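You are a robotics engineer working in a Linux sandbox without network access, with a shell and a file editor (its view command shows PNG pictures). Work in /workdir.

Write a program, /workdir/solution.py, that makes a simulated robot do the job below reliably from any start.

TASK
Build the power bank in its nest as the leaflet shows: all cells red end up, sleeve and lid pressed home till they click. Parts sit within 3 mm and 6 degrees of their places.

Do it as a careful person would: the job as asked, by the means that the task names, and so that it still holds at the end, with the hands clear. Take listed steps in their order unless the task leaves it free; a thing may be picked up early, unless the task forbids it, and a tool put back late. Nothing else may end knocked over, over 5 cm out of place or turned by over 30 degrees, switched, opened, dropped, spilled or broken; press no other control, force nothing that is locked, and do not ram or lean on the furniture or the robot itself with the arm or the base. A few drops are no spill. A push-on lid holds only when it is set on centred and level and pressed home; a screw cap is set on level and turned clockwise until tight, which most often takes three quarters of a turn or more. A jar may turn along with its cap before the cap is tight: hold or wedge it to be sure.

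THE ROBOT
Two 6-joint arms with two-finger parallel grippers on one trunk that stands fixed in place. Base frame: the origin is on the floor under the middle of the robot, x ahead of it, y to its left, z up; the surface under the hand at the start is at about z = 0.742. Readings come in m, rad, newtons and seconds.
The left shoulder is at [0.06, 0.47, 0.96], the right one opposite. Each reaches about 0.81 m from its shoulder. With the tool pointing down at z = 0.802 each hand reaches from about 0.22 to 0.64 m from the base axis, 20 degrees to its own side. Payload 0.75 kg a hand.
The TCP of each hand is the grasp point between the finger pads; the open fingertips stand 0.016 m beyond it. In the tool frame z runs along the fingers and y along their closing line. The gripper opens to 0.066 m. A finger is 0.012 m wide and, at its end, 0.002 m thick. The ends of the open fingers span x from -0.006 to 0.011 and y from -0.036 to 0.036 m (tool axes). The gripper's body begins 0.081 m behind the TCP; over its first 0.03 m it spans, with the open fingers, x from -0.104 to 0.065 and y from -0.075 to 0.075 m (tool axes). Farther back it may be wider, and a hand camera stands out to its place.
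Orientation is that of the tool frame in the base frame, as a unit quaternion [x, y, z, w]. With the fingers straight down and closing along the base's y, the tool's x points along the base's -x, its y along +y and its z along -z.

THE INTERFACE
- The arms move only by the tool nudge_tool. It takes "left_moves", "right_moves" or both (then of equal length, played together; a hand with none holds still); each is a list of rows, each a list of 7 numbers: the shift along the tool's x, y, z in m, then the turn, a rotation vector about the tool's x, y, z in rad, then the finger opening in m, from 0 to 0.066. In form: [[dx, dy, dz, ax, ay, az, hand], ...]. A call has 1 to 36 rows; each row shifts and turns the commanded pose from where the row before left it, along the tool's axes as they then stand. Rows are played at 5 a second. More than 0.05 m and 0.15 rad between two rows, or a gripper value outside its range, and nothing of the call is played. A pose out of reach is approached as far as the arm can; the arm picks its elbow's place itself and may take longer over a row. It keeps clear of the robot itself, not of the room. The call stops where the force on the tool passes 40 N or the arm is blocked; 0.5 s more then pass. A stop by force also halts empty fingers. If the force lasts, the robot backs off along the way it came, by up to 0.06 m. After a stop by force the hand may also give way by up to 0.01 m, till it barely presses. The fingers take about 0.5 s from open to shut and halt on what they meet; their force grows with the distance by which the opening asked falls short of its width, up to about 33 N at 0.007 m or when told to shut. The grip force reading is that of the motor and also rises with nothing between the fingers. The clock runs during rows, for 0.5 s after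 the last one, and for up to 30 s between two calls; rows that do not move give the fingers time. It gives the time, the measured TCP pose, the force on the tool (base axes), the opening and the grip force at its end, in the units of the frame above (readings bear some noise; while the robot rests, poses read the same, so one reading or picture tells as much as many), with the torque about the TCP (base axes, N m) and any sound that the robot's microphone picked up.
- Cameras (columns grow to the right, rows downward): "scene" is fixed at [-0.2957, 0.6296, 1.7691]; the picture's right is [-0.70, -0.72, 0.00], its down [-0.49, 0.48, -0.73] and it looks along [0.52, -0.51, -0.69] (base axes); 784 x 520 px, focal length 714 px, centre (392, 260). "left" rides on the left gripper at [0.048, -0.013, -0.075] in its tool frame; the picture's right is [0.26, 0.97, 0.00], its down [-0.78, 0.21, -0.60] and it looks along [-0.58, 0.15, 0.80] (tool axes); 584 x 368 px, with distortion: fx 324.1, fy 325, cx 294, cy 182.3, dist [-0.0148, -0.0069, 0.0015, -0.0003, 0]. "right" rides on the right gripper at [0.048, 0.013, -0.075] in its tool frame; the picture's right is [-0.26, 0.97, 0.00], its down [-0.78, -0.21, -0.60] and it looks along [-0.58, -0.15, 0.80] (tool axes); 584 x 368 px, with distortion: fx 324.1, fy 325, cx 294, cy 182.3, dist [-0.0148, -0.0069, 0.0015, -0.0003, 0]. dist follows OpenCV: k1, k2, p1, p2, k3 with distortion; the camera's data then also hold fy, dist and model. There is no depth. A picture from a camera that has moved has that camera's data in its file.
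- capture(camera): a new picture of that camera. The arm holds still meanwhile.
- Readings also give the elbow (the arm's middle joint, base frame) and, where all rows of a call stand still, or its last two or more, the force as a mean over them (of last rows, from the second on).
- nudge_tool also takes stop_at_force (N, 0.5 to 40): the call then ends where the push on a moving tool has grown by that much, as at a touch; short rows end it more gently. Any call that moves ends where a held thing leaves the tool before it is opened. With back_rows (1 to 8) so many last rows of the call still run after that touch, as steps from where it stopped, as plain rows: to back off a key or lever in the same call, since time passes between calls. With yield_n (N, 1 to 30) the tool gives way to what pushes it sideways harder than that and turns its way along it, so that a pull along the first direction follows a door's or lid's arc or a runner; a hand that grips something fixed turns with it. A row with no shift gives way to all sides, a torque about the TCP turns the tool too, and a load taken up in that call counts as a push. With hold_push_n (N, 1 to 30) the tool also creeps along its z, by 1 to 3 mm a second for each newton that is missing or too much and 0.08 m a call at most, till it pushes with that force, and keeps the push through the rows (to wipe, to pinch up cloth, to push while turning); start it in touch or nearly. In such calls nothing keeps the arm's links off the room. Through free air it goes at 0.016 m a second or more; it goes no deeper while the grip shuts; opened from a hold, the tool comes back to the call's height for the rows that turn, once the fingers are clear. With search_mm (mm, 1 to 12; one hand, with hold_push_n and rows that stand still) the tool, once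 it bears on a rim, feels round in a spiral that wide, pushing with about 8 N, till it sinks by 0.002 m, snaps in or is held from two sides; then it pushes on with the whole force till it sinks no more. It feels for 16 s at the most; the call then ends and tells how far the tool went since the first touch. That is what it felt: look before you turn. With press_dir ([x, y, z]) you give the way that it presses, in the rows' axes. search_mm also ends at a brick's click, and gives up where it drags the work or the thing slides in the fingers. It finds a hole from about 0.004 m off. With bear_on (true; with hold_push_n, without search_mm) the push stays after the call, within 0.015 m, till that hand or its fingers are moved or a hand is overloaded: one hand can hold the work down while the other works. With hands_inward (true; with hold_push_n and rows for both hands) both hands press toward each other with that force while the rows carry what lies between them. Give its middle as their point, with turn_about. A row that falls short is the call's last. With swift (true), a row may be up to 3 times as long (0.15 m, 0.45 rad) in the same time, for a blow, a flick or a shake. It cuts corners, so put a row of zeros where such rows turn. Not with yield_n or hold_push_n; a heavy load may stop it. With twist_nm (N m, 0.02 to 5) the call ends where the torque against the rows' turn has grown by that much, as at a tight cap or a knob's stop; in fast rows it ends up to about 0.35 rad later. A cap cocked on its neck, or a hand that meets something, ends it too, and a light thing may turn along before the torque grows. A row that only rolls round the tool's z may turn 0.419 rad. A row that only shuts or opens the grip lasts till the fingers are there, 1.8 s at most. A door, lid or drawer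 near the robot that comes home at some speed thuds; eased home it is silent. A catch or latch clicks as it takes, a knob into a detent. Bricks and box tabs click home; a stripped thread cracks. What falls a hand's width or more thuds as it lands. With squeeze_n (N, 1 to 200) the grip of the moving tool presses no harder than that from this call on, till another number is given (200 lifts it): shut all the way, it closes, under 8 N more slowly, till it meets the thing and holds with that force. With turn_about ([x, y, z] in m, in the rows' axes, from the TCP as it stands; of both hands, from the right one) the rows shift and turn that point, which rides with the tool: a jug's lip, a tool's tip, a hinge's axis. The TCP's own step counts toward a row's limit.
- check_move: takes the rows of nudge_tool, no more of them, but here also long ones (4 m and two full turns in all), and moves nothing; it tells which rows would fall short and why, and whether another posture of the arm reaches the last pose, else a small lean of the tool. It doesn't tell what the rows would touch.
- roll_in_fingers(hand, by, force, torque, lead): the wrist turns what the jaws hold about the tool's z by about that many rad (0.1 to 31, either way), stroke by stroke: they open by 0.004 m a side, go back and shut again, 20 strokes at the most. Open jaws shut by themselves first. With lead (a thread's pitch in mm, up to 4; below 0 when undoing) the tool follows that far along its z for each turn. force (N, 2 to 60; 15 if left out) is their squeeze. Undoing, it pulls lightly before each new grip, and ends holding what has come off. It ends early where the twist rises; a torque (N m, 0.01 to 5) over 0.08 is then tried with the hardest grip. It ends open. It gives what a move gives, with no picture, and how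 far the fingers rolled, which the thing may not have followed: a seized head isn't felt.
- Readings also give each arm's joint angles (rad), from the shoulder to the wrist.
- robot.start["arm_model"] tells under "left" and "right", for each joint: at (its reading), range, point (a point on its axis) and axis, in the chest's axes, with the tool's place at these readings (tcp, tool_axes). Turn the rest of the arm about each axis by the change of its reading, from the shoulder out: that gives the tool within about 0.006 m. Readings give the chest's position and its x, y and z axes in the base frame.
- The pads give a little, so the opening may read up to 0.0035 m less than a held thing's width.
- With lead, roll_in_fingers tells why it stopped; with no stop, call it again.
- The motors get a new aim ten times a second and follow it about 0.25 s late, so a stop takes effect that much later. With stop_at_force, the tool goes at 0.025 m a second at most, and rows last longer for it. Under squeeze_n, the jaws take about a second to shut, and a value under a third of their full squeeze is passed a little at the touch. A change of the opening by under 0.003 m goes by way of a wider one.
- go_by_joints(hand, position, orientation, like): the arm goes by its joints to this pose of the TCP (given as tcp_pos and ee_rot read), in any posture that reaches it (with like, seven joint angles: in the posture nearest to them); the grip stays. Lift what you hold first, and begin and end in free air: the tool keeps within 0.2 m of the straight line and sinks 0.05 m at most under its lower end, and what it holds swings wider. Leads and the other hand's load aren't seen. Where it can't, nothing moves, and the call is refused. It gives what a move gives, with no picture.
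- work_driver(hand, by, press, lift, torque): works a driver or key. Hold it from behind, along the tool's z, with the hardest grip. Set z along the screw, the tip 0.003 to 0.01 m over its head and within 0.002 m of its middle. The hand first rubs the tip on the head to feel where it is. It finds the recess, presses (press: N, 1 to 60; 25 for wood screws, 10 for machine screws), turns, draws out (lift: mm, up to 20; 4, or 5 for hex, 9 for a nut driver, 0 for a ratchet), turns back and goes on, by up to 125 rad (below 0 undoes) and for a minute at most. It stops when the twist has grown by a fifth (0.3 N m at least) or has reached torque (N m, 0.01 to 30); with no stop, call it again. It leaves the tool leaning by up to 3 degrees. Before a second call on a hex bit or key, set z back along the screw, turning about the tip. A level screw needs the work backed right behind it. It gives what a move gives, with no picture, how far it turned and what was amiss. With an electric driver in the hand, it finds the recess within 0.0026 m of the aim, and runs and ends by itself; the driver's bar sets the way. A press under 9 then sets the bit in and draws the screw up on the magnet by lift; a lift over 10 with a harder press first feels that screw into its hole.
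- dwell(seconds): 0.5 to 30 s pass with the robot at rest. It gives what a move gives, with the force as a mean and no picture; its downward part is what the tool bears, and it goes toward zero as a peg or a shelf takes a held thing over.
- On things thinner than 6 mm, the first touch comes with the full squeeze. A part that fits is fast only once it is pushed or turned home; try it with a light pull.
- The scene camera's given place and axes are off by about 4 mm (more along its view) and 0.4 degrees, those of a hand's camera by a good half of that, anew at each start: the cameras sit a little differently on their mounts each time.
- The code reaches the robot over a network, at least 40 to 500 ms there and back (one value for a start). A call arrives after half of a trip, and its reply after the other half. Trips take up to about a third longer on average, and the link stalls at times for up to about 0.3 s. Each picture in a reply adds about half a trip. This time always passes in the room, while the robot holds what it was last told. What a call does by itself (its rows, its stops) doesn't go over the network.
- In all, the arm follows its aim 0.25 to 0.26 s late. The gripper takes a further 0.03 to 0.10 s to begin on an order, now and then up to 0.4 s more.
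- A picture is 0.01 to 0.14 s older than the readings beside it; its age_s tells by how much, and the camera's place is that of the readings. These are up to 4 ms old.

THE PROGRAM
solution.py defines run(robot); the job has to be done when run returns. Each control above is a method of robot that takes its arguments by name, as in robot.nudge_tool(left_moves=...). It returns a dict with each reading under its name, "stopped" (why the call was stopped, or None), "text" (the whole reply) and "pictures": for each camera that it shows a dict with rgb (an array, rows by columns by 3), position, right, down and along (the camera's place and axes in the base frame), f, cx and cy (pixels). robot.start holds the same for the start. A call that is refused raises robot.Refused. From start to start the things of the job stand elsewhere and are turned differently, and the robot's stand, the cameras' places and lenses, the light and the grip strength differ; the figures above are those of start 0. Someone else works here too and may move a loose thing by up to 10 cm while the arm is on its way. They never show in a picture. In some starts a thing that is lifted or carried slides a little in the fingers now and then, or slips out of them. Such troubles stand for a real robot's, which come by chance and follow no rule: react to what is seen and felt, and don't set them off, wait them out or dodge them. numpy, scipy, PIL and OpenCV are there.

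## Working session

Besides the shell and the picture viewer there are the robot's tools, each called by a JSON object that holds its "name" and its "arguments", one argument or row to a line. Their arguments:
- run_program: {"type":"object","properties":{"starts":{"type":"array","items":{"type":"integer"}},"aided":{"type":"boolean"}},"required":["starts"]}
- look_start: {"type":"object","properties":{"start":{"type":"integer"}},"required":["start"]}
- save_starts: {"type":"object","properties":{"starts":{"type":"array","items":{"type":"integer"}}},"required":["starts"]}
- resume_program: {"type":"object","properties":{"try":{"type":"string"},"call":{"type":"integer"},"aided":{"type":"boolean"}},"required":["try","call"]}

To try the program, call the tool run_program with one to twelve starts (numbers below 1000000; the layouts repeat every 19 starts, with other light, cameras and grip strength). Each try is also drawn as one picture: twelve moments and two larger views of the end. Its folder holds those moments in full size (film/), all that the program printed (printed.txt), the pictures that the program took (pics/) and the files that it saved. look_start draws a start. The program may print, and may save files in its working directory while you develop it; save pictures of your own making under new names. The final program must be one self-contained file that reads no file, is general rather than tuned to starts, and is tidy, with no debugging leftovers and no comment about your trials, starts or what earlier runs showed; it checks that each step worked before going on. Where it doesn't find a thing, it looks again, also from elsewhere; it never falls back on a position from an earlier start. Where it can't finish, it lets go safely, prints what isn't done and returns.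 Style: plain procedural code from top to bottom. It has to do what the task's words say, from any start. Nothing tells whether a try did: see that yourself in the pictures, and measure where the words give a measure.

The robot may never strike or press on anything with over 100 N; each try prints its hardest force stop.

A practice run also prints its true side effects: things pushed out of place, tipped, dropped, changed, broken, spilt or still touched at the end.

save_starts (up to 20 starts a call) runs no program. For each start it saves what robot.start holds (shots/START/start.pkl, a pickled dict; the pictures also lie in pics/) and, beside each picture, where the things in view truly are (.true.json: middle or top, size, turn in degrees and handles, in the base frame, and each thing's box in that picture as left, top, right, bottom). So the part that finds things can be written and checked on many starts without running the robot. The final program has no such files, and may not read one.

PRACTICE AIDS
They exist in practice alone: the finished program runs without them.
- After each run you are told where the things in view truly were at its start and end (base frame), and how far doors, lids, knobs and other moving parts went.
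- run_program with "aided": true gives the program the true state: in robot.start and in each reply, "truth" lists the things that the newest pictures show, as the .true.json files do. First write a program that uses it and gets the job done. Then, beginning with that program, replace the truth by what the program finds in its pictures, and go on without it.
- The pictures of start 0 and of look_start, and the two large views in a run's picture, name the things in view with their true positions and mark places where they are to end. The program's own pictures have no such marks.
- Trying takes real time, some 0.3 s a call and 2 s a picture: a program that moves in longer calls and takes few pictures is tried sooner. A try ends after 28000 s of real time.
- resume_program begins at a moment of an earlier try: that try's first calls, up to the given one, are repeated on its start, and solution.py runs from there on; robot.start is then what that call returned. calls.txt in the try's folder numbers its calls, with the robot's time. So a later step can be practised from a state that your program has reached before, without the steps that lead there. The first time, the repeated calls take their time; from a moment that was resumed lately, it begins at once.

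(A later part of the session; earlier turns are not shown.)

```bash
cd /workdir; ls; wc -l src/*.py dev/*.py; cat src/a_geom.py src/b_shape.py
```

```text
dev
pics
runs
shots
solution.py
src
start0
v
   74 src/a_geom.py
  124 src/b_shape.py
  139 src/c_parts.py
   68 src/d_kin.py
  188 src/e_vision.py
  109 src/f_belief.py
   13 dev/an5.py
   11 dev/an6.py
   43 dev/base.py
   19 dev/e1.py
   31 dev/e2.py
   40 dev/e3.py
   29 dev/e4.py
   60 dev/e5.py
   31 dev/e6.py
   55 dev/fitfinger.py
   80 dev/fitmodels.py
   30 dev/gam.py
   28 dev/grip.py
   46 dev/kin.py
   40 dev/lib.py
   34 dev/maps.py
   12 dev/mont.py
   26 dev/nests.py
   16 dev/refit.py
   67 dev/spec.py
   38 dev/t_ekf.py
  107 dev/trk.py
 1558 total
import itertools
from functools import lru_cache
from types import SimpleNamespace as Record

import cv2
import numpy as np
from scipy.linalg import block_diag
from scipy.spatial import ConvexHull
from scipy.spatial.transform import Rotation

# ----------------------------------------------------------------------------
# Geometry. Poses are 4 x 4 matrices in the base frame, lengths are in metres.
# ----------------------------------------------------------------------------

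MM = 0.001
DEG = np.pi / 180
UP = np.array([0.0, 0.0, 1.0])


def unit(v):
    v = np.asarray(v, float)
    return v / np.maximum(np.linalg.norm(v, axis=-1, keepdims=True), 1e-12)


def turn(rotvec):
    return cv2.Rodrigues(np.asarray(rotvec, float))[0]


def rotvec_of(R):
    return Rotation.from_matrix(R).as_rotvec()


def pose(position=(0, 0, 0), R=np.eye(3)):
    T = np.eye(4)
    T[:3, :3], T[:3, 3] = R, position
    return T


def level(position, yaw=0.0):
    return pose(position, turn(UP * yaw))


def inv(T):
    return pose(-T[:3, :3].T @ T[:3, 3], T[:3, :3].T)


def apply(T, points):
    return np.asarray(points) @ T[:3, :3].T + T[:3, 3]


def moved(T, step):
    """T shifted by step[:3] and turned about its own origin by step[3:], in base axes."""
    step = np.r_[step, 0, 0, 0][:6]
    return pose(T[:3, 3] + step[:3], turn(step[3:]) @ T[:3, :3])


def step_between(A, B):
    return np.r_[B[:3, 3] - A[:3, 3], rotvec_of(B[:3, :3] @ A[:3, :3].T)]


def yaw_of(T):
    return np.arctan2(T[1, 0], T[0, 0])


def tilt_of(T):
    return np.arccos(np.clip(T[2, 2], -1, 1))


def wrap(angle):
    return (angle + np.pi) % (2 * np.pi) - np.pi


def size(v):
    return float(np.linalg.norm(v))
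# ----------------------------------------------------------------------------
# Shapes. A shape is a list of pieces, given in millimetres: edges that show in
# a picture, and convex solids that hide what lies behind them. The origin is
# the middle of the underside, and x runs along the long side.
# ----------------------------------------------------------------------------

BRIGHTER, DARKER, EITHER = 1, -1, 0
CORNERS = ((1, 1), (-1, 1), (-1, -1), (1, -1))


def rim(x, y, length, width, radius, z, inside=EITHER, weight=1.0):
    """The level outline of a rounded rectangle; `inside` tells how it looks against the outside."""
    hx, hy = length / 2 - radius, width / 2 - radius
    points, normals = [], []
    for k, (sx, sy) in enumerate(CORNERS):
        corner = np.array([x + sx * hx, y + sy * hy])
        if radius > 1.4:
            n = int(radius * 0.6 + 1.5)
            for a in (k + (np.arange(n) + 0.5) / n) * np.pi / 2:
                normals.append(np.array([np.cos(a), np.sin(a)]))
                points.append(corner + radius * normals[-1])
        side = np.array([x, y]) + np.array(CORNERS[(k + 1) % 4]) * (hx, hy) - corner
        normal = np.array([-np.sin(k * np.pi / 2), np.cos(k * np.pi / 2)])
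        n = int(size(side) / 2.3 + 0.3)
        for s in (np.arange(n) + 0.8) / (n + 0.6):
            normals.append(normal)
            points.append(corner + radius * normal + s * side)
    P, N = np.array(points), np.array(normals)
    one = np.ones(len(P))
    return [("edges", np.c_[P * MM, z * MM * one, -N[:, 1], N[:, 0], 0 * one, -N, 0 * one,
                            inside * one, weight * one])]


def ring(x, y, diameter, z, inside=EITHER, weight=1.0):
    return rim(x, y, diameter, diameter, diameter / 2, z, inside, weight)


def hull(corners):
    """The convex solid spanned by some corners: its planes, and the corners themselves."""
    corners = np.array(corners) * MM
    planes = np.unique(ConvexHull(corners).equations.round(6), axis=0)
    return [("solid", (planes * (1, 1, 1, -1), corners))]


def solid(x, y, length, width, radius, z0, z1):
    """An upright prism over a rounded rectangle."""
    n = 0 if radius <= 0 else 4 if 2 * radius >= width else 1
    corners = [(x + sx * (length / 2 - radius) + radius * np.cos(a),
                y + sy * (width / 2 - radius) + radius * np.sin(a), z)
               for k, (sx, sy) in enumerate(CORNERS) for z in (z0, z1)
               for a in (k + np.linspace(0, 1, n + 1)) * np.pi / 2]
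    return hull(np.unique(np.round(corners, 6), axis=0))


def line(start, end, inward, inside=EITHER, weight=1.0):
    start, end = np.array(start, float), np.array(end, float)
    n = int(size(end - start) / 2.3 + 1)
    rows = np.tile(np.r_[start, unit(end - start), unit(inward), inside, weight], (n, 1))
    rows[:, :3] = (start + np.outer((np.arange(n) + 0.8) / (n + 0.6), end - start)) * MM
    return [("edges", rows)]


def walls(length, width, thickness, z0, z1, radius=0.0):
    """Four walls, by their outer size."""
    pieces = []
    for s in (1, -1):
        pieces += solid(s * (length - thickness) / 2, 0, thickness, width - radius, 0, z0, z1)
        pieces += solid(0, s * (width - thickness) / 2, length - radius, thickness, 0, z0, z1)
    return pieces


def flanks(x, y, length, width, radius, z0, z1, inside=EITHER, weight=1.0):
    """The two upright outlines of a prism, which depend on where it is seen from."""
    return [("flanks", np.r_[np.array([x, y, length, width, radius, z0, z1]) * MM, inside, weight])]


def shape(pieces):
    """Gathers pieces into arrays. An edge row is: point, tangent, inward, inside, weight."""
    of = {kind: [data for k, data in pieces if k == kind] for kind in ("edges", "solid", "flanks")}
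    corners = np.vstack([corners for _, corners in of["solid"]])
    middle = (corners.min(axis=0) + corners.max(axis=0)) / 2
    return {"edges": np.vstack(of["edges"] or [np.zeros((0, 11))]), "flanks": of["flanks"],
            "planes": np.vstack([planes for planes, _ in of["solid"]]),
            "first": np.cumsum([0] + [len(planes) for planes, _ in of["solid"][:-1]]),
            "corners": corners, "middle": middle, "radius": np.linalg.norm(corners - middle, axis=1).max()}


def edges_seen_from(form, eye):
    """A shape's edge rows together with its flanks as they stand for an eye in the shape's frame."""
    rows = [form["edges"]]
    for x, y, length, width, radius, z0, z1, inside, weight in form["flanks"]:
        centres = (x, y) + np.array(CORNERS) * (length / 2 - radius, width / 2 - radius) - eye[:2]
        away = np.linalg.norm(centres, axis=1)
        ahead = np.arctan2(y - eye[1], x - eye[0])
        n = int((z1 - z0) / (2.3 * MM) + 0.3)
        if size((x, y) - eye[:2]) < 0.55 * np.hypot(length, width) or n == 0:
            continue
        for side in (1, -1):
            bearing = wrap(np.arctan2(centres[:, 1], centres[:, 0]) - ahead)
            bearing += side * np.arcsin(np.minimum(radius / away, 1))
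            k = np.argmax(side * bearing)
            normal = side * np.array([-np.sin(ahead + bearing[k]), np.cos(ahead + bearing[k])])
            row = np.r_[eye[:2] + centres[k] + radius * normal, 0, UP, -normal, 0, inside, weight]
            rows.append(np.tile(row, (n, 1)))
            rows[-1][:, 2] = z0 + (z1 - z0) * (np.arange(n) + 0.8) / (n + 0.6)
    return np.vstack(rows)


def hidden(form, T, eye, points, grow=-0.08 * MM):
    """Which points the shape at T hides from the eye."""
    planes, first = form["planes"], form["first"]
    normals = planes[:, :3] @ T[:3, :3].T
    room = planes[:, 3] + grow - normals @ (eye - T[:3, 3])
    speed = (points - eye) @ normals.T
    at = room / np.where(np.abs(speed) < 1e-12, 1e-12, speed)
    enters = np.maximum.reduceat(np.where(speed < 0, at, 0), first, axis=1)
    leaves = np.minimum.reduceat(np.where(speed >= 0, at, 1), first, axis=1)
    return (np.maximum(enters, 0) < np.minimum(leaves, 1)).any(axis=1)


def depth_in(form, T, points):
    """How deep each point lies in the shape at T; outside, about minus its distance."""
    outside = apply(inv(T), points) @ form["planes"][:, :3].T - form["planes"][:, 3]
    return -np.maximum.reduceat(outside, form["first"], axis=1).min(axis=1)
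```

```bash
cd /workdir; cat src/c_parts.py src/d_kin.py
```

```text
# ----------------------------------------------------------------------------
# The kit, the things around it and the gripper, as shapes.
# ----------------------------------------------------------------------------

TABLE = 0.742
SIDES = (1, -1)
POCKETS = [(x, y) for x in (-22, 0, 22) for y in (-11, 11)]
SWITCH = (0, -11.5)
TIP = np.array([3.6, 0, 16.0]) * MM
TIP_HALF_WIDTH = 4.9 * MM
WIDE_OPEN = 66 * MM


def block(x, y, length, width, radius, z0, z1, inside=EITHER, weight=1.0):
    return solid(x, y, length, width, radius, z0, z1) + rim(x, y, length, width, radius, z1, inside, weight)


def cylinder(diameter, height):
    radius = diameter / 2
    return (block(0, 0, diameter, diameter, radius, 0, height) + ring(0, 0, diameter, 0)
            + flanks(0, 0, diameter, diameter, radius, 0, height))


def nest_shape():
    """The nest's origin is the middle of its plate's top; the yellow stripe lies toward -y."""
    pieces = block(0, 0, 110, 91.9, 5, -6, 0, BRIGHTER) + rim(0, -40.25, 60.7, 8.2, 0, 0.1)
    for k in SIDES:
        pieces += solid(k * 66, 0, 22, 23.5, 0, -6, -3) + line((k * 77, -11, -3), (k * 77, 11, -3), (-k, 0, 0), BRIGHTER)
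        for m in SIDES:
            pieces += line((k * 57, m * 11.75, -3), (k * 76, m * 11.75, -3), (0, -m, 0), BRIGHTER)
            pieces += block(k * 41.6, m * 23.5, 5, 19.1, 0, 0, 4.1, BRIGHTER, 0.5)
            pieces += block(k * 30.6, m * 30.55, 14.8, 5, 0, 0, 4.1, BRIGHTER, 0.5)
    return shape(pieces)


def cap_shape():
    return shape(block(0, 0, 76, 54, 3.5, 0, 7.9) + rim(0, 0, 76, 54, 3.5, 0, EITHER, 0.3)
                 + rim(0, 0, 72, 50, 2.2, 13.7, BRIGHTER) + rim(0, 0, 69.6, 47.4, 0, 13.7, DARKER)
                 + rim(0, 0, 69.6, 47.4, 0, 8.05, BRIGHTER, 0.5) + walls(72, 50, 1.2, 7.9, 13.7, 1))


def green_shape():
    pieces = block(0, 0, 67.5, 45.6, 2.2, 0, 1.6)
    for x, y in POCKETS:
        pieces += ring(x, y, 9.5, 2.46, BRIGHTER)
    return shape(pieces)


def cage_shape():
    pieces = (rim(0, 0, 68, 46, 2.5, 36, BRIGHTER) + rim(0, 0, 68, 46, 2.5, 0, BRIGHTER, 0.3)
              + flanks(0, 0, 68, 46, 2.5, 0, 36, BRIGHTER) + walls(68, 46, 2.3, 0, 36, 2)
              + solid(0, 0, 66, 2.6, 0, 0, 36))
    for x, y in POCKETS:
        pieces += rim(x, y, 19.35, 19.35, 0, 36, DARKER)
    for k in SIDES:
        pieces += solid(k * 11, 0, 2.6, 44, 0, 0, 36) + block(k * 11, 0, 4, 4, 2, 36, 79.5, BRIGHTER)
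        pieces += flanks(k * 11, 0, 4, 4, 2, 36, 79, EITHER, 0.7)
    return shape(pieces)


def cell_shape():
    return shape(cylinder(18.4, 64.4) + ring(0, 0, 15.7, 64.5, DARKER) + ring(0, 0, 8, 65, BRIGHTER))


def blue_shape():
    pieces = block(0, 0, 66, 44, 2.3, 0, 1.6)
    for k in SIDES:
        pieces += ring(k * 11, 0, 5.6, 1.6, DARKER, 2) + block(k * 27, 0, 4.9, 36, 0, 1.6, 6.7)
        pieces += rim(k * 27, 0, 4.9, 36, 0, 1.6, DARKER, 0.5)
    return shape(pieces)


def red_shape():
    pieces = (block(0, 0, 66, 44, 2.3, 0, 1.6) + block(-22, -11, 9.5, 9.5, 0, 1.6, 2.4)
              + block(22, -11, 9, 9, 0, 1.6, 5.7) + block(*SWITCH, 7.9, 7.9, 0, 1.6, 3.65, BRIGHTER)
              + block(*SWITCH, 4.8, 4.8, 2.4, 3.65, 7.35, DARKER))
    for k in SIDES:
        pieces += ring(k * 11, 0, 5.55, 1.6, DARKER, 2) + block(k * 19, 12, 14.7, 7.25, 0, 1.6, 10.1, BRIGHTER)
    return shape(pieces)


def sleeve_shape():
    return shape(rim(0, 0, 76, 53.9, 4.2, 79.4, BRIGHTER) + rim(0, 0, 72.75, 50.7, 2.7, 79.4, DARKER)
                 + rim(0, 0, 76, 53.9, 4.2, 0, EITHER, 0.7) + flanks(0, 0, 76, 53.9, 4.2, 0, 79.4)
                 + walls(76, 54, 1.6, 0, 79.4, 3))


def lid_shape():
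    pieces = block(0, 0, 76, 54, 4.3, 4, 13) + solid(0, 0, 72, 50, 2, 0, 4) + ring(*SWITCH, 14.5, 13, DARKER)
    for k in SIDES:
        pieces += rim(k * 19, 12, 15.25, 7.8, 0, 13, DARKER)
    for k in range(4):
        pieces += ring(14.2 + 4.57 * k, -12, 2.9, 13, BRIGHTER)
    return shape(pieces)


def stand_shape():
    pieces = block(0, 0, 250, 44, 5, 0, 23)
    for k in range(6):
        pieces += ring(40 * k - 100, 0, 20, 23, DARKER)
    return shape(pieces)


def leaflet_shape():
    """A tent card whose printed face looks toward -y."""
    pieces = hull([(k * 210, y, z) for k in SIDES for y, z in ((-96, 0), (96, 0), (0, 265))])
    pieces += line((-210, -96.2, 0), (210, -96.2, 0), (0, 0.3, 1), BRIGHTER)
    for k in SIDES:
        pieces += line((k * 210, -96.2, 0), (k * 210, -0.2, 265), (-k, 0, 0))
    form = shape(pieces)
    form["edges"] = form["edges"][::3]
    return form


def finger_solids(side, gap):
    """A finger's blade and its root, in the tool frame; `gap` is the opening in millimetres."""
    blade = [(-1.3, 0, 16), (8.5, 0, 16), (-1.3, 2.2, 16), (8.5, 2.2, 16), (-26, 6.4, -50), (22, 6.4, -50),
             (-22, 27, -50), (22, 27, -50), (-16, 21.5, -30), (17.8, 21.5, -30)]
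    root = [(x, y, z) for x, z in ((-26, -50), (-22, -78), (22, -78), (31, -56), (31, -46), (20, -34))
            for y in (6.4, 28)]
    return [piece for part in (blade, root) for piece in hull([(x, side * (y + gap / 2), z) for x, y, z in part])]


@lru_cache(64)
def jaws_shape(gap):
    pieces = []
    for k in SIDES:
        y = k * gap / 2
        pieces += finger_solids(k, gap)
        pieces += line((-1.3, y - k * 0.1, 16), (-14.05, y + k * 3.35, -20), (0.3, k, 0), DARKER)
        pieces += line((8.52, y + k * 2.2, 16), (14.85, y + k * 15.25, -15), (-1, 0, -0.3), DARKER)
        pieces += line((-0.3, y - k * 0.1, 16), (7.5, y - k * 0.1, 16), (0, k, -1), DARKER, 2)
    return shape(pieces)


def hand_shape():
    """The gripper without its fingers: rail, camera, front bracket and wrist."""
    return shape(solid(-3, 0, 68, 152, 0, -108, -75) + solid(48, 0, 38, 50, 0, -100, -67)
                 + solid(-82, 0, 74, 52, 0, -145, -94) + solid(-12, 0, 76, 76, 0, -215, -105))
# ----------------------------------------------------------------------------
# Kinematics. Joints: waist, shoulder, elbow, forearm roll, wrist bend, wrist roll.
# ----------------------------------------------------------------------------

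HANDS = ("left", "right")
SHOULDER = {"left": np.array([0.06, 0.47, 0.96]), "right": np.array([0.06, -0.47, 0.96])}
UPPER_ARM, FOREARM, WRIST_TO_TCP, ELBOW_CRANK = 0.30594, 0.3, 0.1997, 0.1974
LOWEST = np.array([-3.054, -1.815, 0.1974, -3.054, -1.832, -3.054])
HIGHEST = np.array([3.054, 1.2217, 3.106, 3.054, 2.199, 3.054])


def about_y(a):
    return np.array([[np.cos(a), 0, np.sin(a)], [0, 1, 0], [-np.sin(a), 0, np.cos(a)]])


def about_z(a):
    return np.array([[np.cos(a), -np.sin(a), 0], [np.sin(a), np.cos(a), 0], [0, 0, 1]])


def chain(hand, q):
    """The tool's pose, and each joint's axis with a point on it."""
    waist = about_z(q[0])
    elbow = SHOULDER[hand] + waist @ about_y(q[1] + ELBOW_CRANK) @ UP * UPPER_ARM
    forearm = waist @ about_y(q[1] + q[2])
    wrist = elbow + forearm[:, 2] * FOREARM
    bent = forearm @ about_z(q[3]) @ about_y(q[4])
    tool = pose(wrist + bent[:, 2] * WRIST_TO_TCP, bent @ about_z(q[5]))
    axes = np.array([UP, waist[:, 1], waist[:, 1], forearm[:, 2], bent[:, 1], bent[:, 2]])
    return tool, axes, np.array([SHOULDER[hand], SHOULDER[hand], elbow, wrist, wrist, wrist])


def tool_at(hand, q):
    return chain(hand, q)[0]


def jacobian(hand, q):
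    tool, axes, points = chain(hand, q)
    return tool, np.c_[np.cross(axes, tool[:3, 3] - points), axes].T


def joints_for(hand, T):
    """The joint angles for a tool pose or a stack of poses, elbow up; NaN where it is too far away."""
    x, y, z = np.moveaxis(T[..., :3, 3] - T[..., :3, 2] * WRIST_TO_TCP - SHOULDER[hand], -1, 0)
    bend = (x * x + y * y + z * z - UPPER_ARM ** 2 - FOREARM ** 2) / (2 * UPPER_ARM * FOREARM)
    bend = np.where(np.abs(bend) <= 1, np.arccos(np.clip(bend, -1, 1)), np.nan)
    lean = np.arctan2(np.hypot(x, y), z) - np.arctan2(FOREARM * np.sin(bend), UPPER_ARM + FOREARM * np.cos(bend))
    waist, pitch = np.arctan2(y, x), lean + bend
    cw, sw, cp, sp = np.cos(waist), np.sin(waist), np.cos(pitch), np.sin(pitch)
    forearm = np.array([[cw * cp, sw * cp, -sp], [-sw, cw, 0 * cw], [cw * sp, sw * sp, cp]])
    R = np.einsum("ij...,...jk->ik...", forearm, T[..., :3, :3])
    return np.stack([waist, lean - ELBOW_CRANK, bend + ELBOW_CRANK, np.arctan2(R[1, 2], R[0, 2]),
                     np.arccos(np.clip(R[2, 2], -1, 1)), np.arctan2(R[2, 1], -R[2, 0])], axis=-1)


def joints_near(hand, q, T, angle_error):
    """Sharpens coarse joint angles by a reading of the tool's pose."""
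    weight = np.repeat([1 / (0.05 * MM), 1 / angle_error], 3)
    for _ in range(2):
        tool, J = jacobian(hand, q)
        q = q + np.linalg.lstsq(np.r_[J * weight[:, None], np.eye(6) / 0.001],
                                np.r_[step_between(tool, T) * weight, np.zeros(6)], rcond=None)[0]
    return q


def joints_read(reply, hand):
    q = np.array(reply[hand + "_joint angles"])[[0, 1, 3, 4, 5, 6]] * ((-1, 1, 1, -1, 1, -1) if hand == "left" else 1)
    T = pose(reply[hand + "_tcp_pos"], Rotation.from_quat(reply[hand + "_ee_rot"]).as_matrix())
    return joints_near(hand, q, T, 0.001)
```

```bash
cd /workdir; cat src/e_vision.py src/f_belief.py
```

```text
# ----------------------------------------------------------------------------
# Pictures: laying a shape's edges onto the edges that a picture shows.
# ----------------------------------------------------------------------------

GAMMA = 2.2
BEARINGS = 16


def view_of(picture):
    """A picture with its lens. Edges are measured in linear light, where blur does not shift them."""
    axes = np.array([picture["right"], picture["down"], picture["along"]]).T
    light = (((np.arange(256) + 0.5) / 256) ** GAMMA).astype("f4")[picture["rgb"]]
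    grey = picture["rgb"].astype("f4").mean(axis=2)
    grain = np.median(np.abs(cv2.Laplacian(cv2.GaussianBlur(grey, (0, 0), 0.6), cv2.CV_32F)))
    return Record(rgb=picture["rgb"], light=cv2.GaussianBlur(light, (0, 0), 0.6), faint=0.8 + 0.5 * grain,
                  stated=pose(picture["position"], Rotation.from_matrix(axes).as_matrix()),
                  focal=np.array([picture["f"], picture.get("fy", picture["f"])]),
                  centre=np.array([picture["cx"], picture["cy"]]) - 0.5,
                  dist=np.array(picture.get("dist", np.zeros(5)), float), evidence={})


def project(view, points):
    p = (points - view.pose[:3, 3]) @ view.pose[:3, :3]
    x, y = np.moveaxis(np.clip(p[..., :2] / np.maximum(p[..., 2:], MM), -2, 2), -1, 0)
    k1, k2, p1, p2, k3 = view.dist
    r = x * x + y * y
    gain = 1 + r * (k1 + r * (k2 + r * k3))
    bent = (x * gain + 2 * p1 * x * y + p2 * (r + 2 * x * x), y * gain + p1 * (r + 2 * y * y) + 2 * p2 * x * y)
    return np.stack(bent, axis=-1) * view.focal + view.centre


def in_picture(view, pixels, border=4):
    height, width = view.rgb.shape[:2]
    return (pixels > border).all(axis=-1) & (pixels < (width - 1 - border, height - 1 - border)).all(axis=-1)


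def sample(image, pixels):
    grid = pixels.astype("f4").reshape(len(pixels), -1, 2)
    values = cv2.remap(image, grid, None, cv2.INTER_LINEAR, borderMode=cv2.BORDER_REPLICATE)
    return values.reshape(pixels.shape[:-1] + (-1,))


def unhidden(view, points, blinds):
    """Which points lie in the picture and behind none of the blinds: (shape, pose, growth)."""
    eye = view.pose[:3, 3]
    seen = in_picture(view, project(view, points))
    nearer = points + 1.5 * MM * unit(eye - points)
    for form, T, grow in blinds:
        middle = apply(T, form["middle"]) - eye
        rays = nearer - eye
        along = np.clip(rays @ middle / (rays * rays).sum(axis=1), 0, 1)
        near = seen & (np.linalg.norm(rays * along[:, None] - middle, axis=1) < form["radius"] + grow)
        if near.any():
            seen[near] = ~hidden(form, T, eye, nearer[near], grow)
    return seen


def visible_edges(view, form, T, blinds):
    """The shape's edge rows that the camera can see, and their share of all that face it."""
    eye = view.pose[:3, 3]
    rows = edges_seen_from(form, apply(inv(T), eye))
    rows = rows[~hidden(form, T, eye, apply(T, rows[:, :3]))]
    seen = unhidden(view, apply(T, rows[:, :3]), blinds)
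    return rows[seen], seen.sum() / max(len(seen), 1)


def outline(view, rows, T):
    """Edge rows in the picture: pixels, inward normals, and the pixels' motion per step of the pose."""
    points, axes = apply(T, rows[:, :3]), view.pose[:3, :3]
    p = (points - view.pose[:3, 3]) @ axes
    flow = (axes.T[:2] - (p[:, :2] / p[:, 2:])[:, :, None] * axes[:, 2]) * (view.focal / p[:, 2:])[:, :, None]
    tangent = np.einsum("nij,nj->ni", flow, rows[:, 3:6] @ T[:3, :3].T)
    inward = np.einsum("nij,nj->ni", flow, rows[:, 6:9] @ T[:3, :3].T)
    normal = unit(np.c_[-tangent[:, 1], tangent[:, 0]])
    normal[(normal * inward).sum(axis=1) < 0] *= -1
    motion = np.concatenate([flow, np.cross((points - T[:3, 3])[:, None], flow)], axis=2)
    return project(view, points), normal, motion


def nearest_edges(view, pixels, normal, inside, reach):
    """For each pixel: how far along its normal the best edge lies, and how distinct it is (0 to 1)."""
    s = np.arange(-reach - 1.5, reach + 1.6, 0.5)
    across = pixels[:, None] + s[:, None] * normal[:, None]
    profile = sum(sample(view.light, across + k * normal[:, None, ::-1] * (1, -1)) for k in (-1.2, 0, 1.2)) / 3
    profile *= 255 / GAMMA * profile.mean(axis=(1, 2), keepdims=True) ** (1 / GAMMA - 1)
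    slope = profile[:, 2:] - profile[:, :-2]
    strength = np.sqrt((slope * slope).mean(axis=2))
    middle = strength[:, 1:-1]
    peak = (middle >= strength[:, :-2]) & (middle > strength[:, 2:]) & (middle > view.faint)
    peak &= inside[:, None] * slope[:, 1:-1].mean(axis=2) > -0.3 * middle
    score = peak * middle / (middle + 8) * np.exp(-0.5 * (s[2:-2] / (0.6 * reach)) ** 2)
    i, k = np.arange(len(pixels)), score.argmax(axis=1)
    before, at, after = strength[i, k], strength[i, k + 1], strength[i, k + 2]
    offset = s[k + 2] + np.clip(0.25 * (before - after) / np.minimum(before - 2 * at + after, -1e-6), -0.5, 0.5)
    return offset, (score[i, k] > 0) * (at / (at + 3 * view.faint)) ** 2


def evidence_maps(view, slack):
    """Per bearing, how surely an edge that brightens that way lies within `slack` pixels of each pixel."""
    if not view.evidence:
        smooth = cv2.GaussianBlur(view.rgb.astype("f4"), (0, 0), 0.8)
        gx, gy = (cv2.Sobel(smooth, cv2.CV_32F, *d, scale=1 / 8) for d in ((1, 0), (0, 1)))
        xx, yy, xy = (cv2.transform(g, np.full((1, 3), 1 / 3)) for g in (gx * gx, gy * gy, gx * gy))
        strength, angle = np.sqrt(xx + yy), 0.5 * np.arctan2(2 * xy, xx - yy)
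        c, s = np.cos(angle), np.sin(angle)
        here = np.indices(angle.shape, dtype="f4")
        beside = [cv2.remap(strength, here[1] + k * c, here[0] + k * s, cv2.INTER_LINEAR) for k in (1, -1)]
        ridge = (strength >= np.maximum(*beside)) * strength ** 2 / (strength ** 2 + (2.5 * view.faint) ** 2)
        brightens = (gx.mean(axis=2) * c + gy.mean(axis=2) * s) / (strength + 1e-6)
        maps = []
        for a in np.arange(BEARINGS) * 2 * np.pi / BEARINGS:
            agree = c * float(np.cos(a)) + s * float(np.sin(a))
            maps.append(ridge * np.clip(8 * np.abs(agree) - 6.7, 0, 1) * (agree * brightens > -0.3))
        view.evidence[0] = (np.array(maps) * 255).astype("u1")
    if slack not in view.evidence:
        disc = cv2.getStructuringElement(cv2.MORPH_ELLIPSE, (2 * slack + 1, 2 * slack + 1))
        maps = np.array([cv2.GaussianBlur(cv2.dilate(m, disc), (0, 0), 0.6 * slack) for m in view.evidence[0]])
        maps[:, (0, -1)] = maps[:, :, (0, -1)] = 0
        view.evidence[slack] = np.r_[maps, np.maximum(maps, np.roll(maps, BEARINGS // 2, axis=0))]
    return view.evidence[slack]


def likely_poses(view, rows, T, spread, count):
    """Scores a grid of poses within the covariance `spread` of T; gives the best as (score, pose)."""
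    rows = rows[np.linspace(0, len(rows) - 1, min(len(rows), 90)).astype(int)]
    pixels, normal, motion = outline(view, rows, T)
    root = np.linalg.cholesky(spread + 1e-12 * np.eye(6))
    across = np.einsum("ni,nij->nj", normal, motion) @ root
    _, sway, ways = np.linalg.svd(across / np.sqrt(len(rows)), full_matrices=False)
    pitch = 1.2
    while np.prod(2 * np.round(2.6 * sway / pitch) + 1) > 12000:
        pitch *= 1.15
    axes = [np.arange(-n, n + 1) * pitch / max(s, 1e-9) for s, n in zip(sway, np.round(2.6 * sway / pitch))]
    grid = np.stack(np.meshgrid(*axes), axis=-1).reshape(-1, len(axes))
    grid = grid[(grid * grid).sum(axis=1) < 3.3 ** 2]
    steps = grid @ ways @ root.T
    maps = evidence_maps(view, int(min(round(pitch), 5)))
    bearing = np.arctan2(normal[:, 1], normal[:, 0]) + np.pi * (rows[:, 9] == DARKER)
    layer = np.round(bearing * BEARINGS / (2 * np.pi)).astype(int) % BEARINGS + BEARINGS * (rows[:, 9] == EITHER)
    u, v = (np.clip(pixels[:, k] + 0.5 + steps @ motion[:, k].T, 0, maps.shape[2 - k] - 1).astype(int)
            for k in (0, 1))
    score = maps[layer, v, u] @ rows[:, 10] / (255 * rows[:, 10].sum()) - 0.004 * (grid * grid).sum(axis=1)
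    best = []
    while len(best) < count and score.max() > 0:
        k = score.argmax()
        best.append((score[k], moved(T, steps[k])))
        score[np.linalg.norm((grid - grid[k]) * sway, axis=1) < 2.1 * pitch] = 0
    return best


def refine(view, form, start, T, spread, blinds, reaches=(3.5, 2.5, 2.0, 1.5)):
    """Fits a shape from `start`, held near T by the covariance `spread`; None if too little of it shows.

    The answer gives the pose, the share of the visible edges that the picture bears out, and the
    picture's own knowledge of the pose as an information matrix and a gradient."""
    hold, fitted = np.linalg.inv(spread + 1e-12 * np.eye(6)), start
    for i, reach in enumerate(reaches):
        if i % 2 == 0:
            rows, shown = visible_edges(view, form, fitted, blinds)
        if len(rows) < 12:
            return None
        pixels, normal, motion = outline(view, rows, fitted)
        offset, distinct = nearest_edges(view, pixels, normal, rows[:, 9], reach)
        J, step = np.einsum("ni,nij->nj", normal, motion), np.zeros(6)
        for scale in (reach, reach / 2, reach / 3):
            weight = distinct * rows[:, 10] / (1 + ((offset - J @ step) / scale) ** 2) ** 2
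            weight /= 0.25 ** 2 + 0.04 ** 2 * weight.sum()
            knowledge = J.T @ (J * weight[:, None])
            step = np.linalg.solve(knowledge + hold, J.T @ (weight * offset) + hold @ step_between(fitted, T))
        fitted, miss = moved(fitted, step), offset - J @ step
    borne = np.minimum(distinct / 0.2, 1) / (1 + (miss / 0.7) ** 4)
    away = step_between(T, fitted)
    return Record(pose=fitted, support=borne @ rows[:, 10] / rows[:, 10].sum(), shown=shown,
                  knowledge=knowledge, gradient=J.T @ (weight * miss), surprise=np.sqrt(away @ hold @ away))


def locate(view, form, T, spread, blinds, tries=3):
    """The best fit of a shape that is expected at T with the covariance `spread`, or None."""
    rows, _ = visible_edges(view, form, T, blinds)
    if len(rows) < 12:
        return None
    _, normal, motion = outline(view, rows, T)
    J = np.einsum("ni,nij->nj", normal, motion)
    starts = [T]
    if np.einsum("ni,ij,nj->", J, spread, J) / len(J) > 1.2 ** 2:
        starts += [start for _, start in likely_poses(view, rows, T, spread, tries)]
    fits = [refine(view, form, start, T, spread, blinds) for start in starts]
    return max(filter(None, fits), key=lambda fit: fit.support - 0.004 * fit.surprise ** 2, default=None)
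# ----------------------------------------------------------------------------
# Belief. One Kalman filter holds the errors of both arms and of all things.
# Each arm has 24 of them: joint zeros, camera mount, base, and a small wobble
# of the tool that fades as the arm moves on. Each thing has six.
# ----------------------------------------------------------------------------

def spread_of(shift, angle):
    """A pose covariance from standard deviations in millimetres and degrees."""
    return np.diag(np.r_[np.broadcast_to(shift, 3) * MM, np.broadcast_to(angle, 3) * DEG] ** 2)


WOBBLE = spread_of(0.2, 0.08)
ARM_SPREAD = block_diag(np.eye(6) * (2 * DEG) ** 2, spread_of(3, 0.3), spread_of(2.5, 0.3), WOBBLE)


def carried_to(origin, point):
    """Turns a step about `origin` into the same step about `point`."""
    X = np.eye(6)
    X[:3, 3:] = np.cross(np.eye(3), point - origin).T
    return X


def tool_pose(arm, joints=None):
    """Where the tool truly is at these motor angles; at the present ones if none are given."""
    return moved(arm.base @ tool_at(arm.hand, (arm.joints if joints is None else joints) + arm.zeros), arm.wobble)


def motor_angles(arm, T):
    """The motor angles that truly put the tool at T; takes one pose or a stack of them."""
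    wobbled = np.array(T)
    wobbled[..., :3, 3] -= arm.wobble[:3]
    wobbled[..., :3, :3] = turn(-arm.wobble[3:]) @ wobbled[..., :3, :3]
    return joints_for(arm.hand, inv(arm.base) @ wobbled) - arm.zeros


def pose_of(thing):
    """A thing's pose in the base frame. While it is held, its own record is in the tool frame."""
    return tool_pose(thing.holder) @ thing.pose if thing.holder else thing.pose


def tool_errors(job, arm, point):
    """How the filter's errors move a point that rides on the tool."""
    tool, J = jacobian(arm.hand, arm.joints + arm.zeros)
    rows = np.zeros((6, len(job.spread)))
    X = carried_to(tool[:3, 3], point)
    rows[:, arm.slot:arm.slot + 24] = np.c_[X @ J, np.zeros((6, 6)), carried_to(SHOULDER[arm.hand], point), X]
    return rows


def errors_in_view(job, arm, thing):
    """How the filter's errors move a thing against this arm's camera."""
    point, tool = pose_of(thing)[:3, 3], tool_pose(arm)
    rows = -tool_errors(job, arm, point)
    rows[:, arm.slot + 6:arm.slot + 12] = -carried_to((tool @ arm.mount)[:3, 3], point) @ np.kron(np.eye(2), tool[:3, :3])
    if thing.holder:
        rows += tool_errors(job, thing.holder, point)
    if thing.slot is not None:
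        axes = tool_pose(thing.holder)[:3, :3] if thing.holder else np.eye(3)
        rows[:, thing.slot:thing.slot + 6] = np.kron(np.eye(2), axes)
    return rows


def believe(job, thing, T, spread, holder=None):
    """Starts a thing's estimate anew."""
    own = slice(thing.slot, thing.slot + 6)
    thing.pose, thing.holder = T, holder
    job.spread[own, :] = job.spread[:, own] = 0
    job.spread[own, own] = spread


def doubt(job, thing, spread):
    """Allows for a thing having been shifted a little."""
    job.spread[thing.slot:thing.slot + 6, thing.slot:thing.slot + 6] += spread


def set_joints(job, arm, joints):
    keep = np.exp(-size(joints - arm.joints) / 0.5)
    own = slice(arm.slot + 18, arm.slot + 24)
    arm.joints, arm.wobble = joints, arm.wobble * keep
    job.spread[own, :] *= keep
    job.spread[:, own] *= keep
    job.spread[own, own] += (1 - keep * keep) * WOBBLE


def correct(job, errors):
    for arm in job.arms.values():
        zeros, mount, base, wobble = errors[arm.slot:arm.slot + 24].reshape(4, 6)
        shoulder = pose(SHOULDER[arm.hand])
        arm.zeros, arm.mount, arm.wobble = arm.zeros + zeros, moved(arm.mount, mount), arm.wobble + wobble
        arm.base = moved(shoulder, base) @ inv(shoulder) @ arm.base
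    for thing in job.things:
        if thing.pose is not None:
            thing.pose = moved(thing.pose, errors[thing.slot:thing.slot + 6])


def absorb(job, view, thing, fit):
    """Takes a fit into the filter. A second pass and some added doubt make up for large corrections."""
    seen = inv(view.pose) @ fit.pose
    rows = errors_in_view(job, view.arm, thing)
    gain = job.spread @ rows.T @ np.linalg.inv(np.eye(6) + fit.knowledge @ rows @ job.spread @ rows.T)
    total = np.zeros(len(job.spread))
    for _ in range(2):
        miss = step_between(pose_of(thing), view.pose @ seen) + rows @ total
        errors = gain @ (fit.knowledge @ miss + fit.gradient) - total
        correct(job, errors)
        total += errors
        view.pose = tool_pose(view.arm) @ view.arm.mount
    job.spread -= gain @ fit.knowledge @ rows @ job.spread
    job.spread = (job.spread + job.spread.T) / 2 + np.diag((0.04 * total) ** 2)
```

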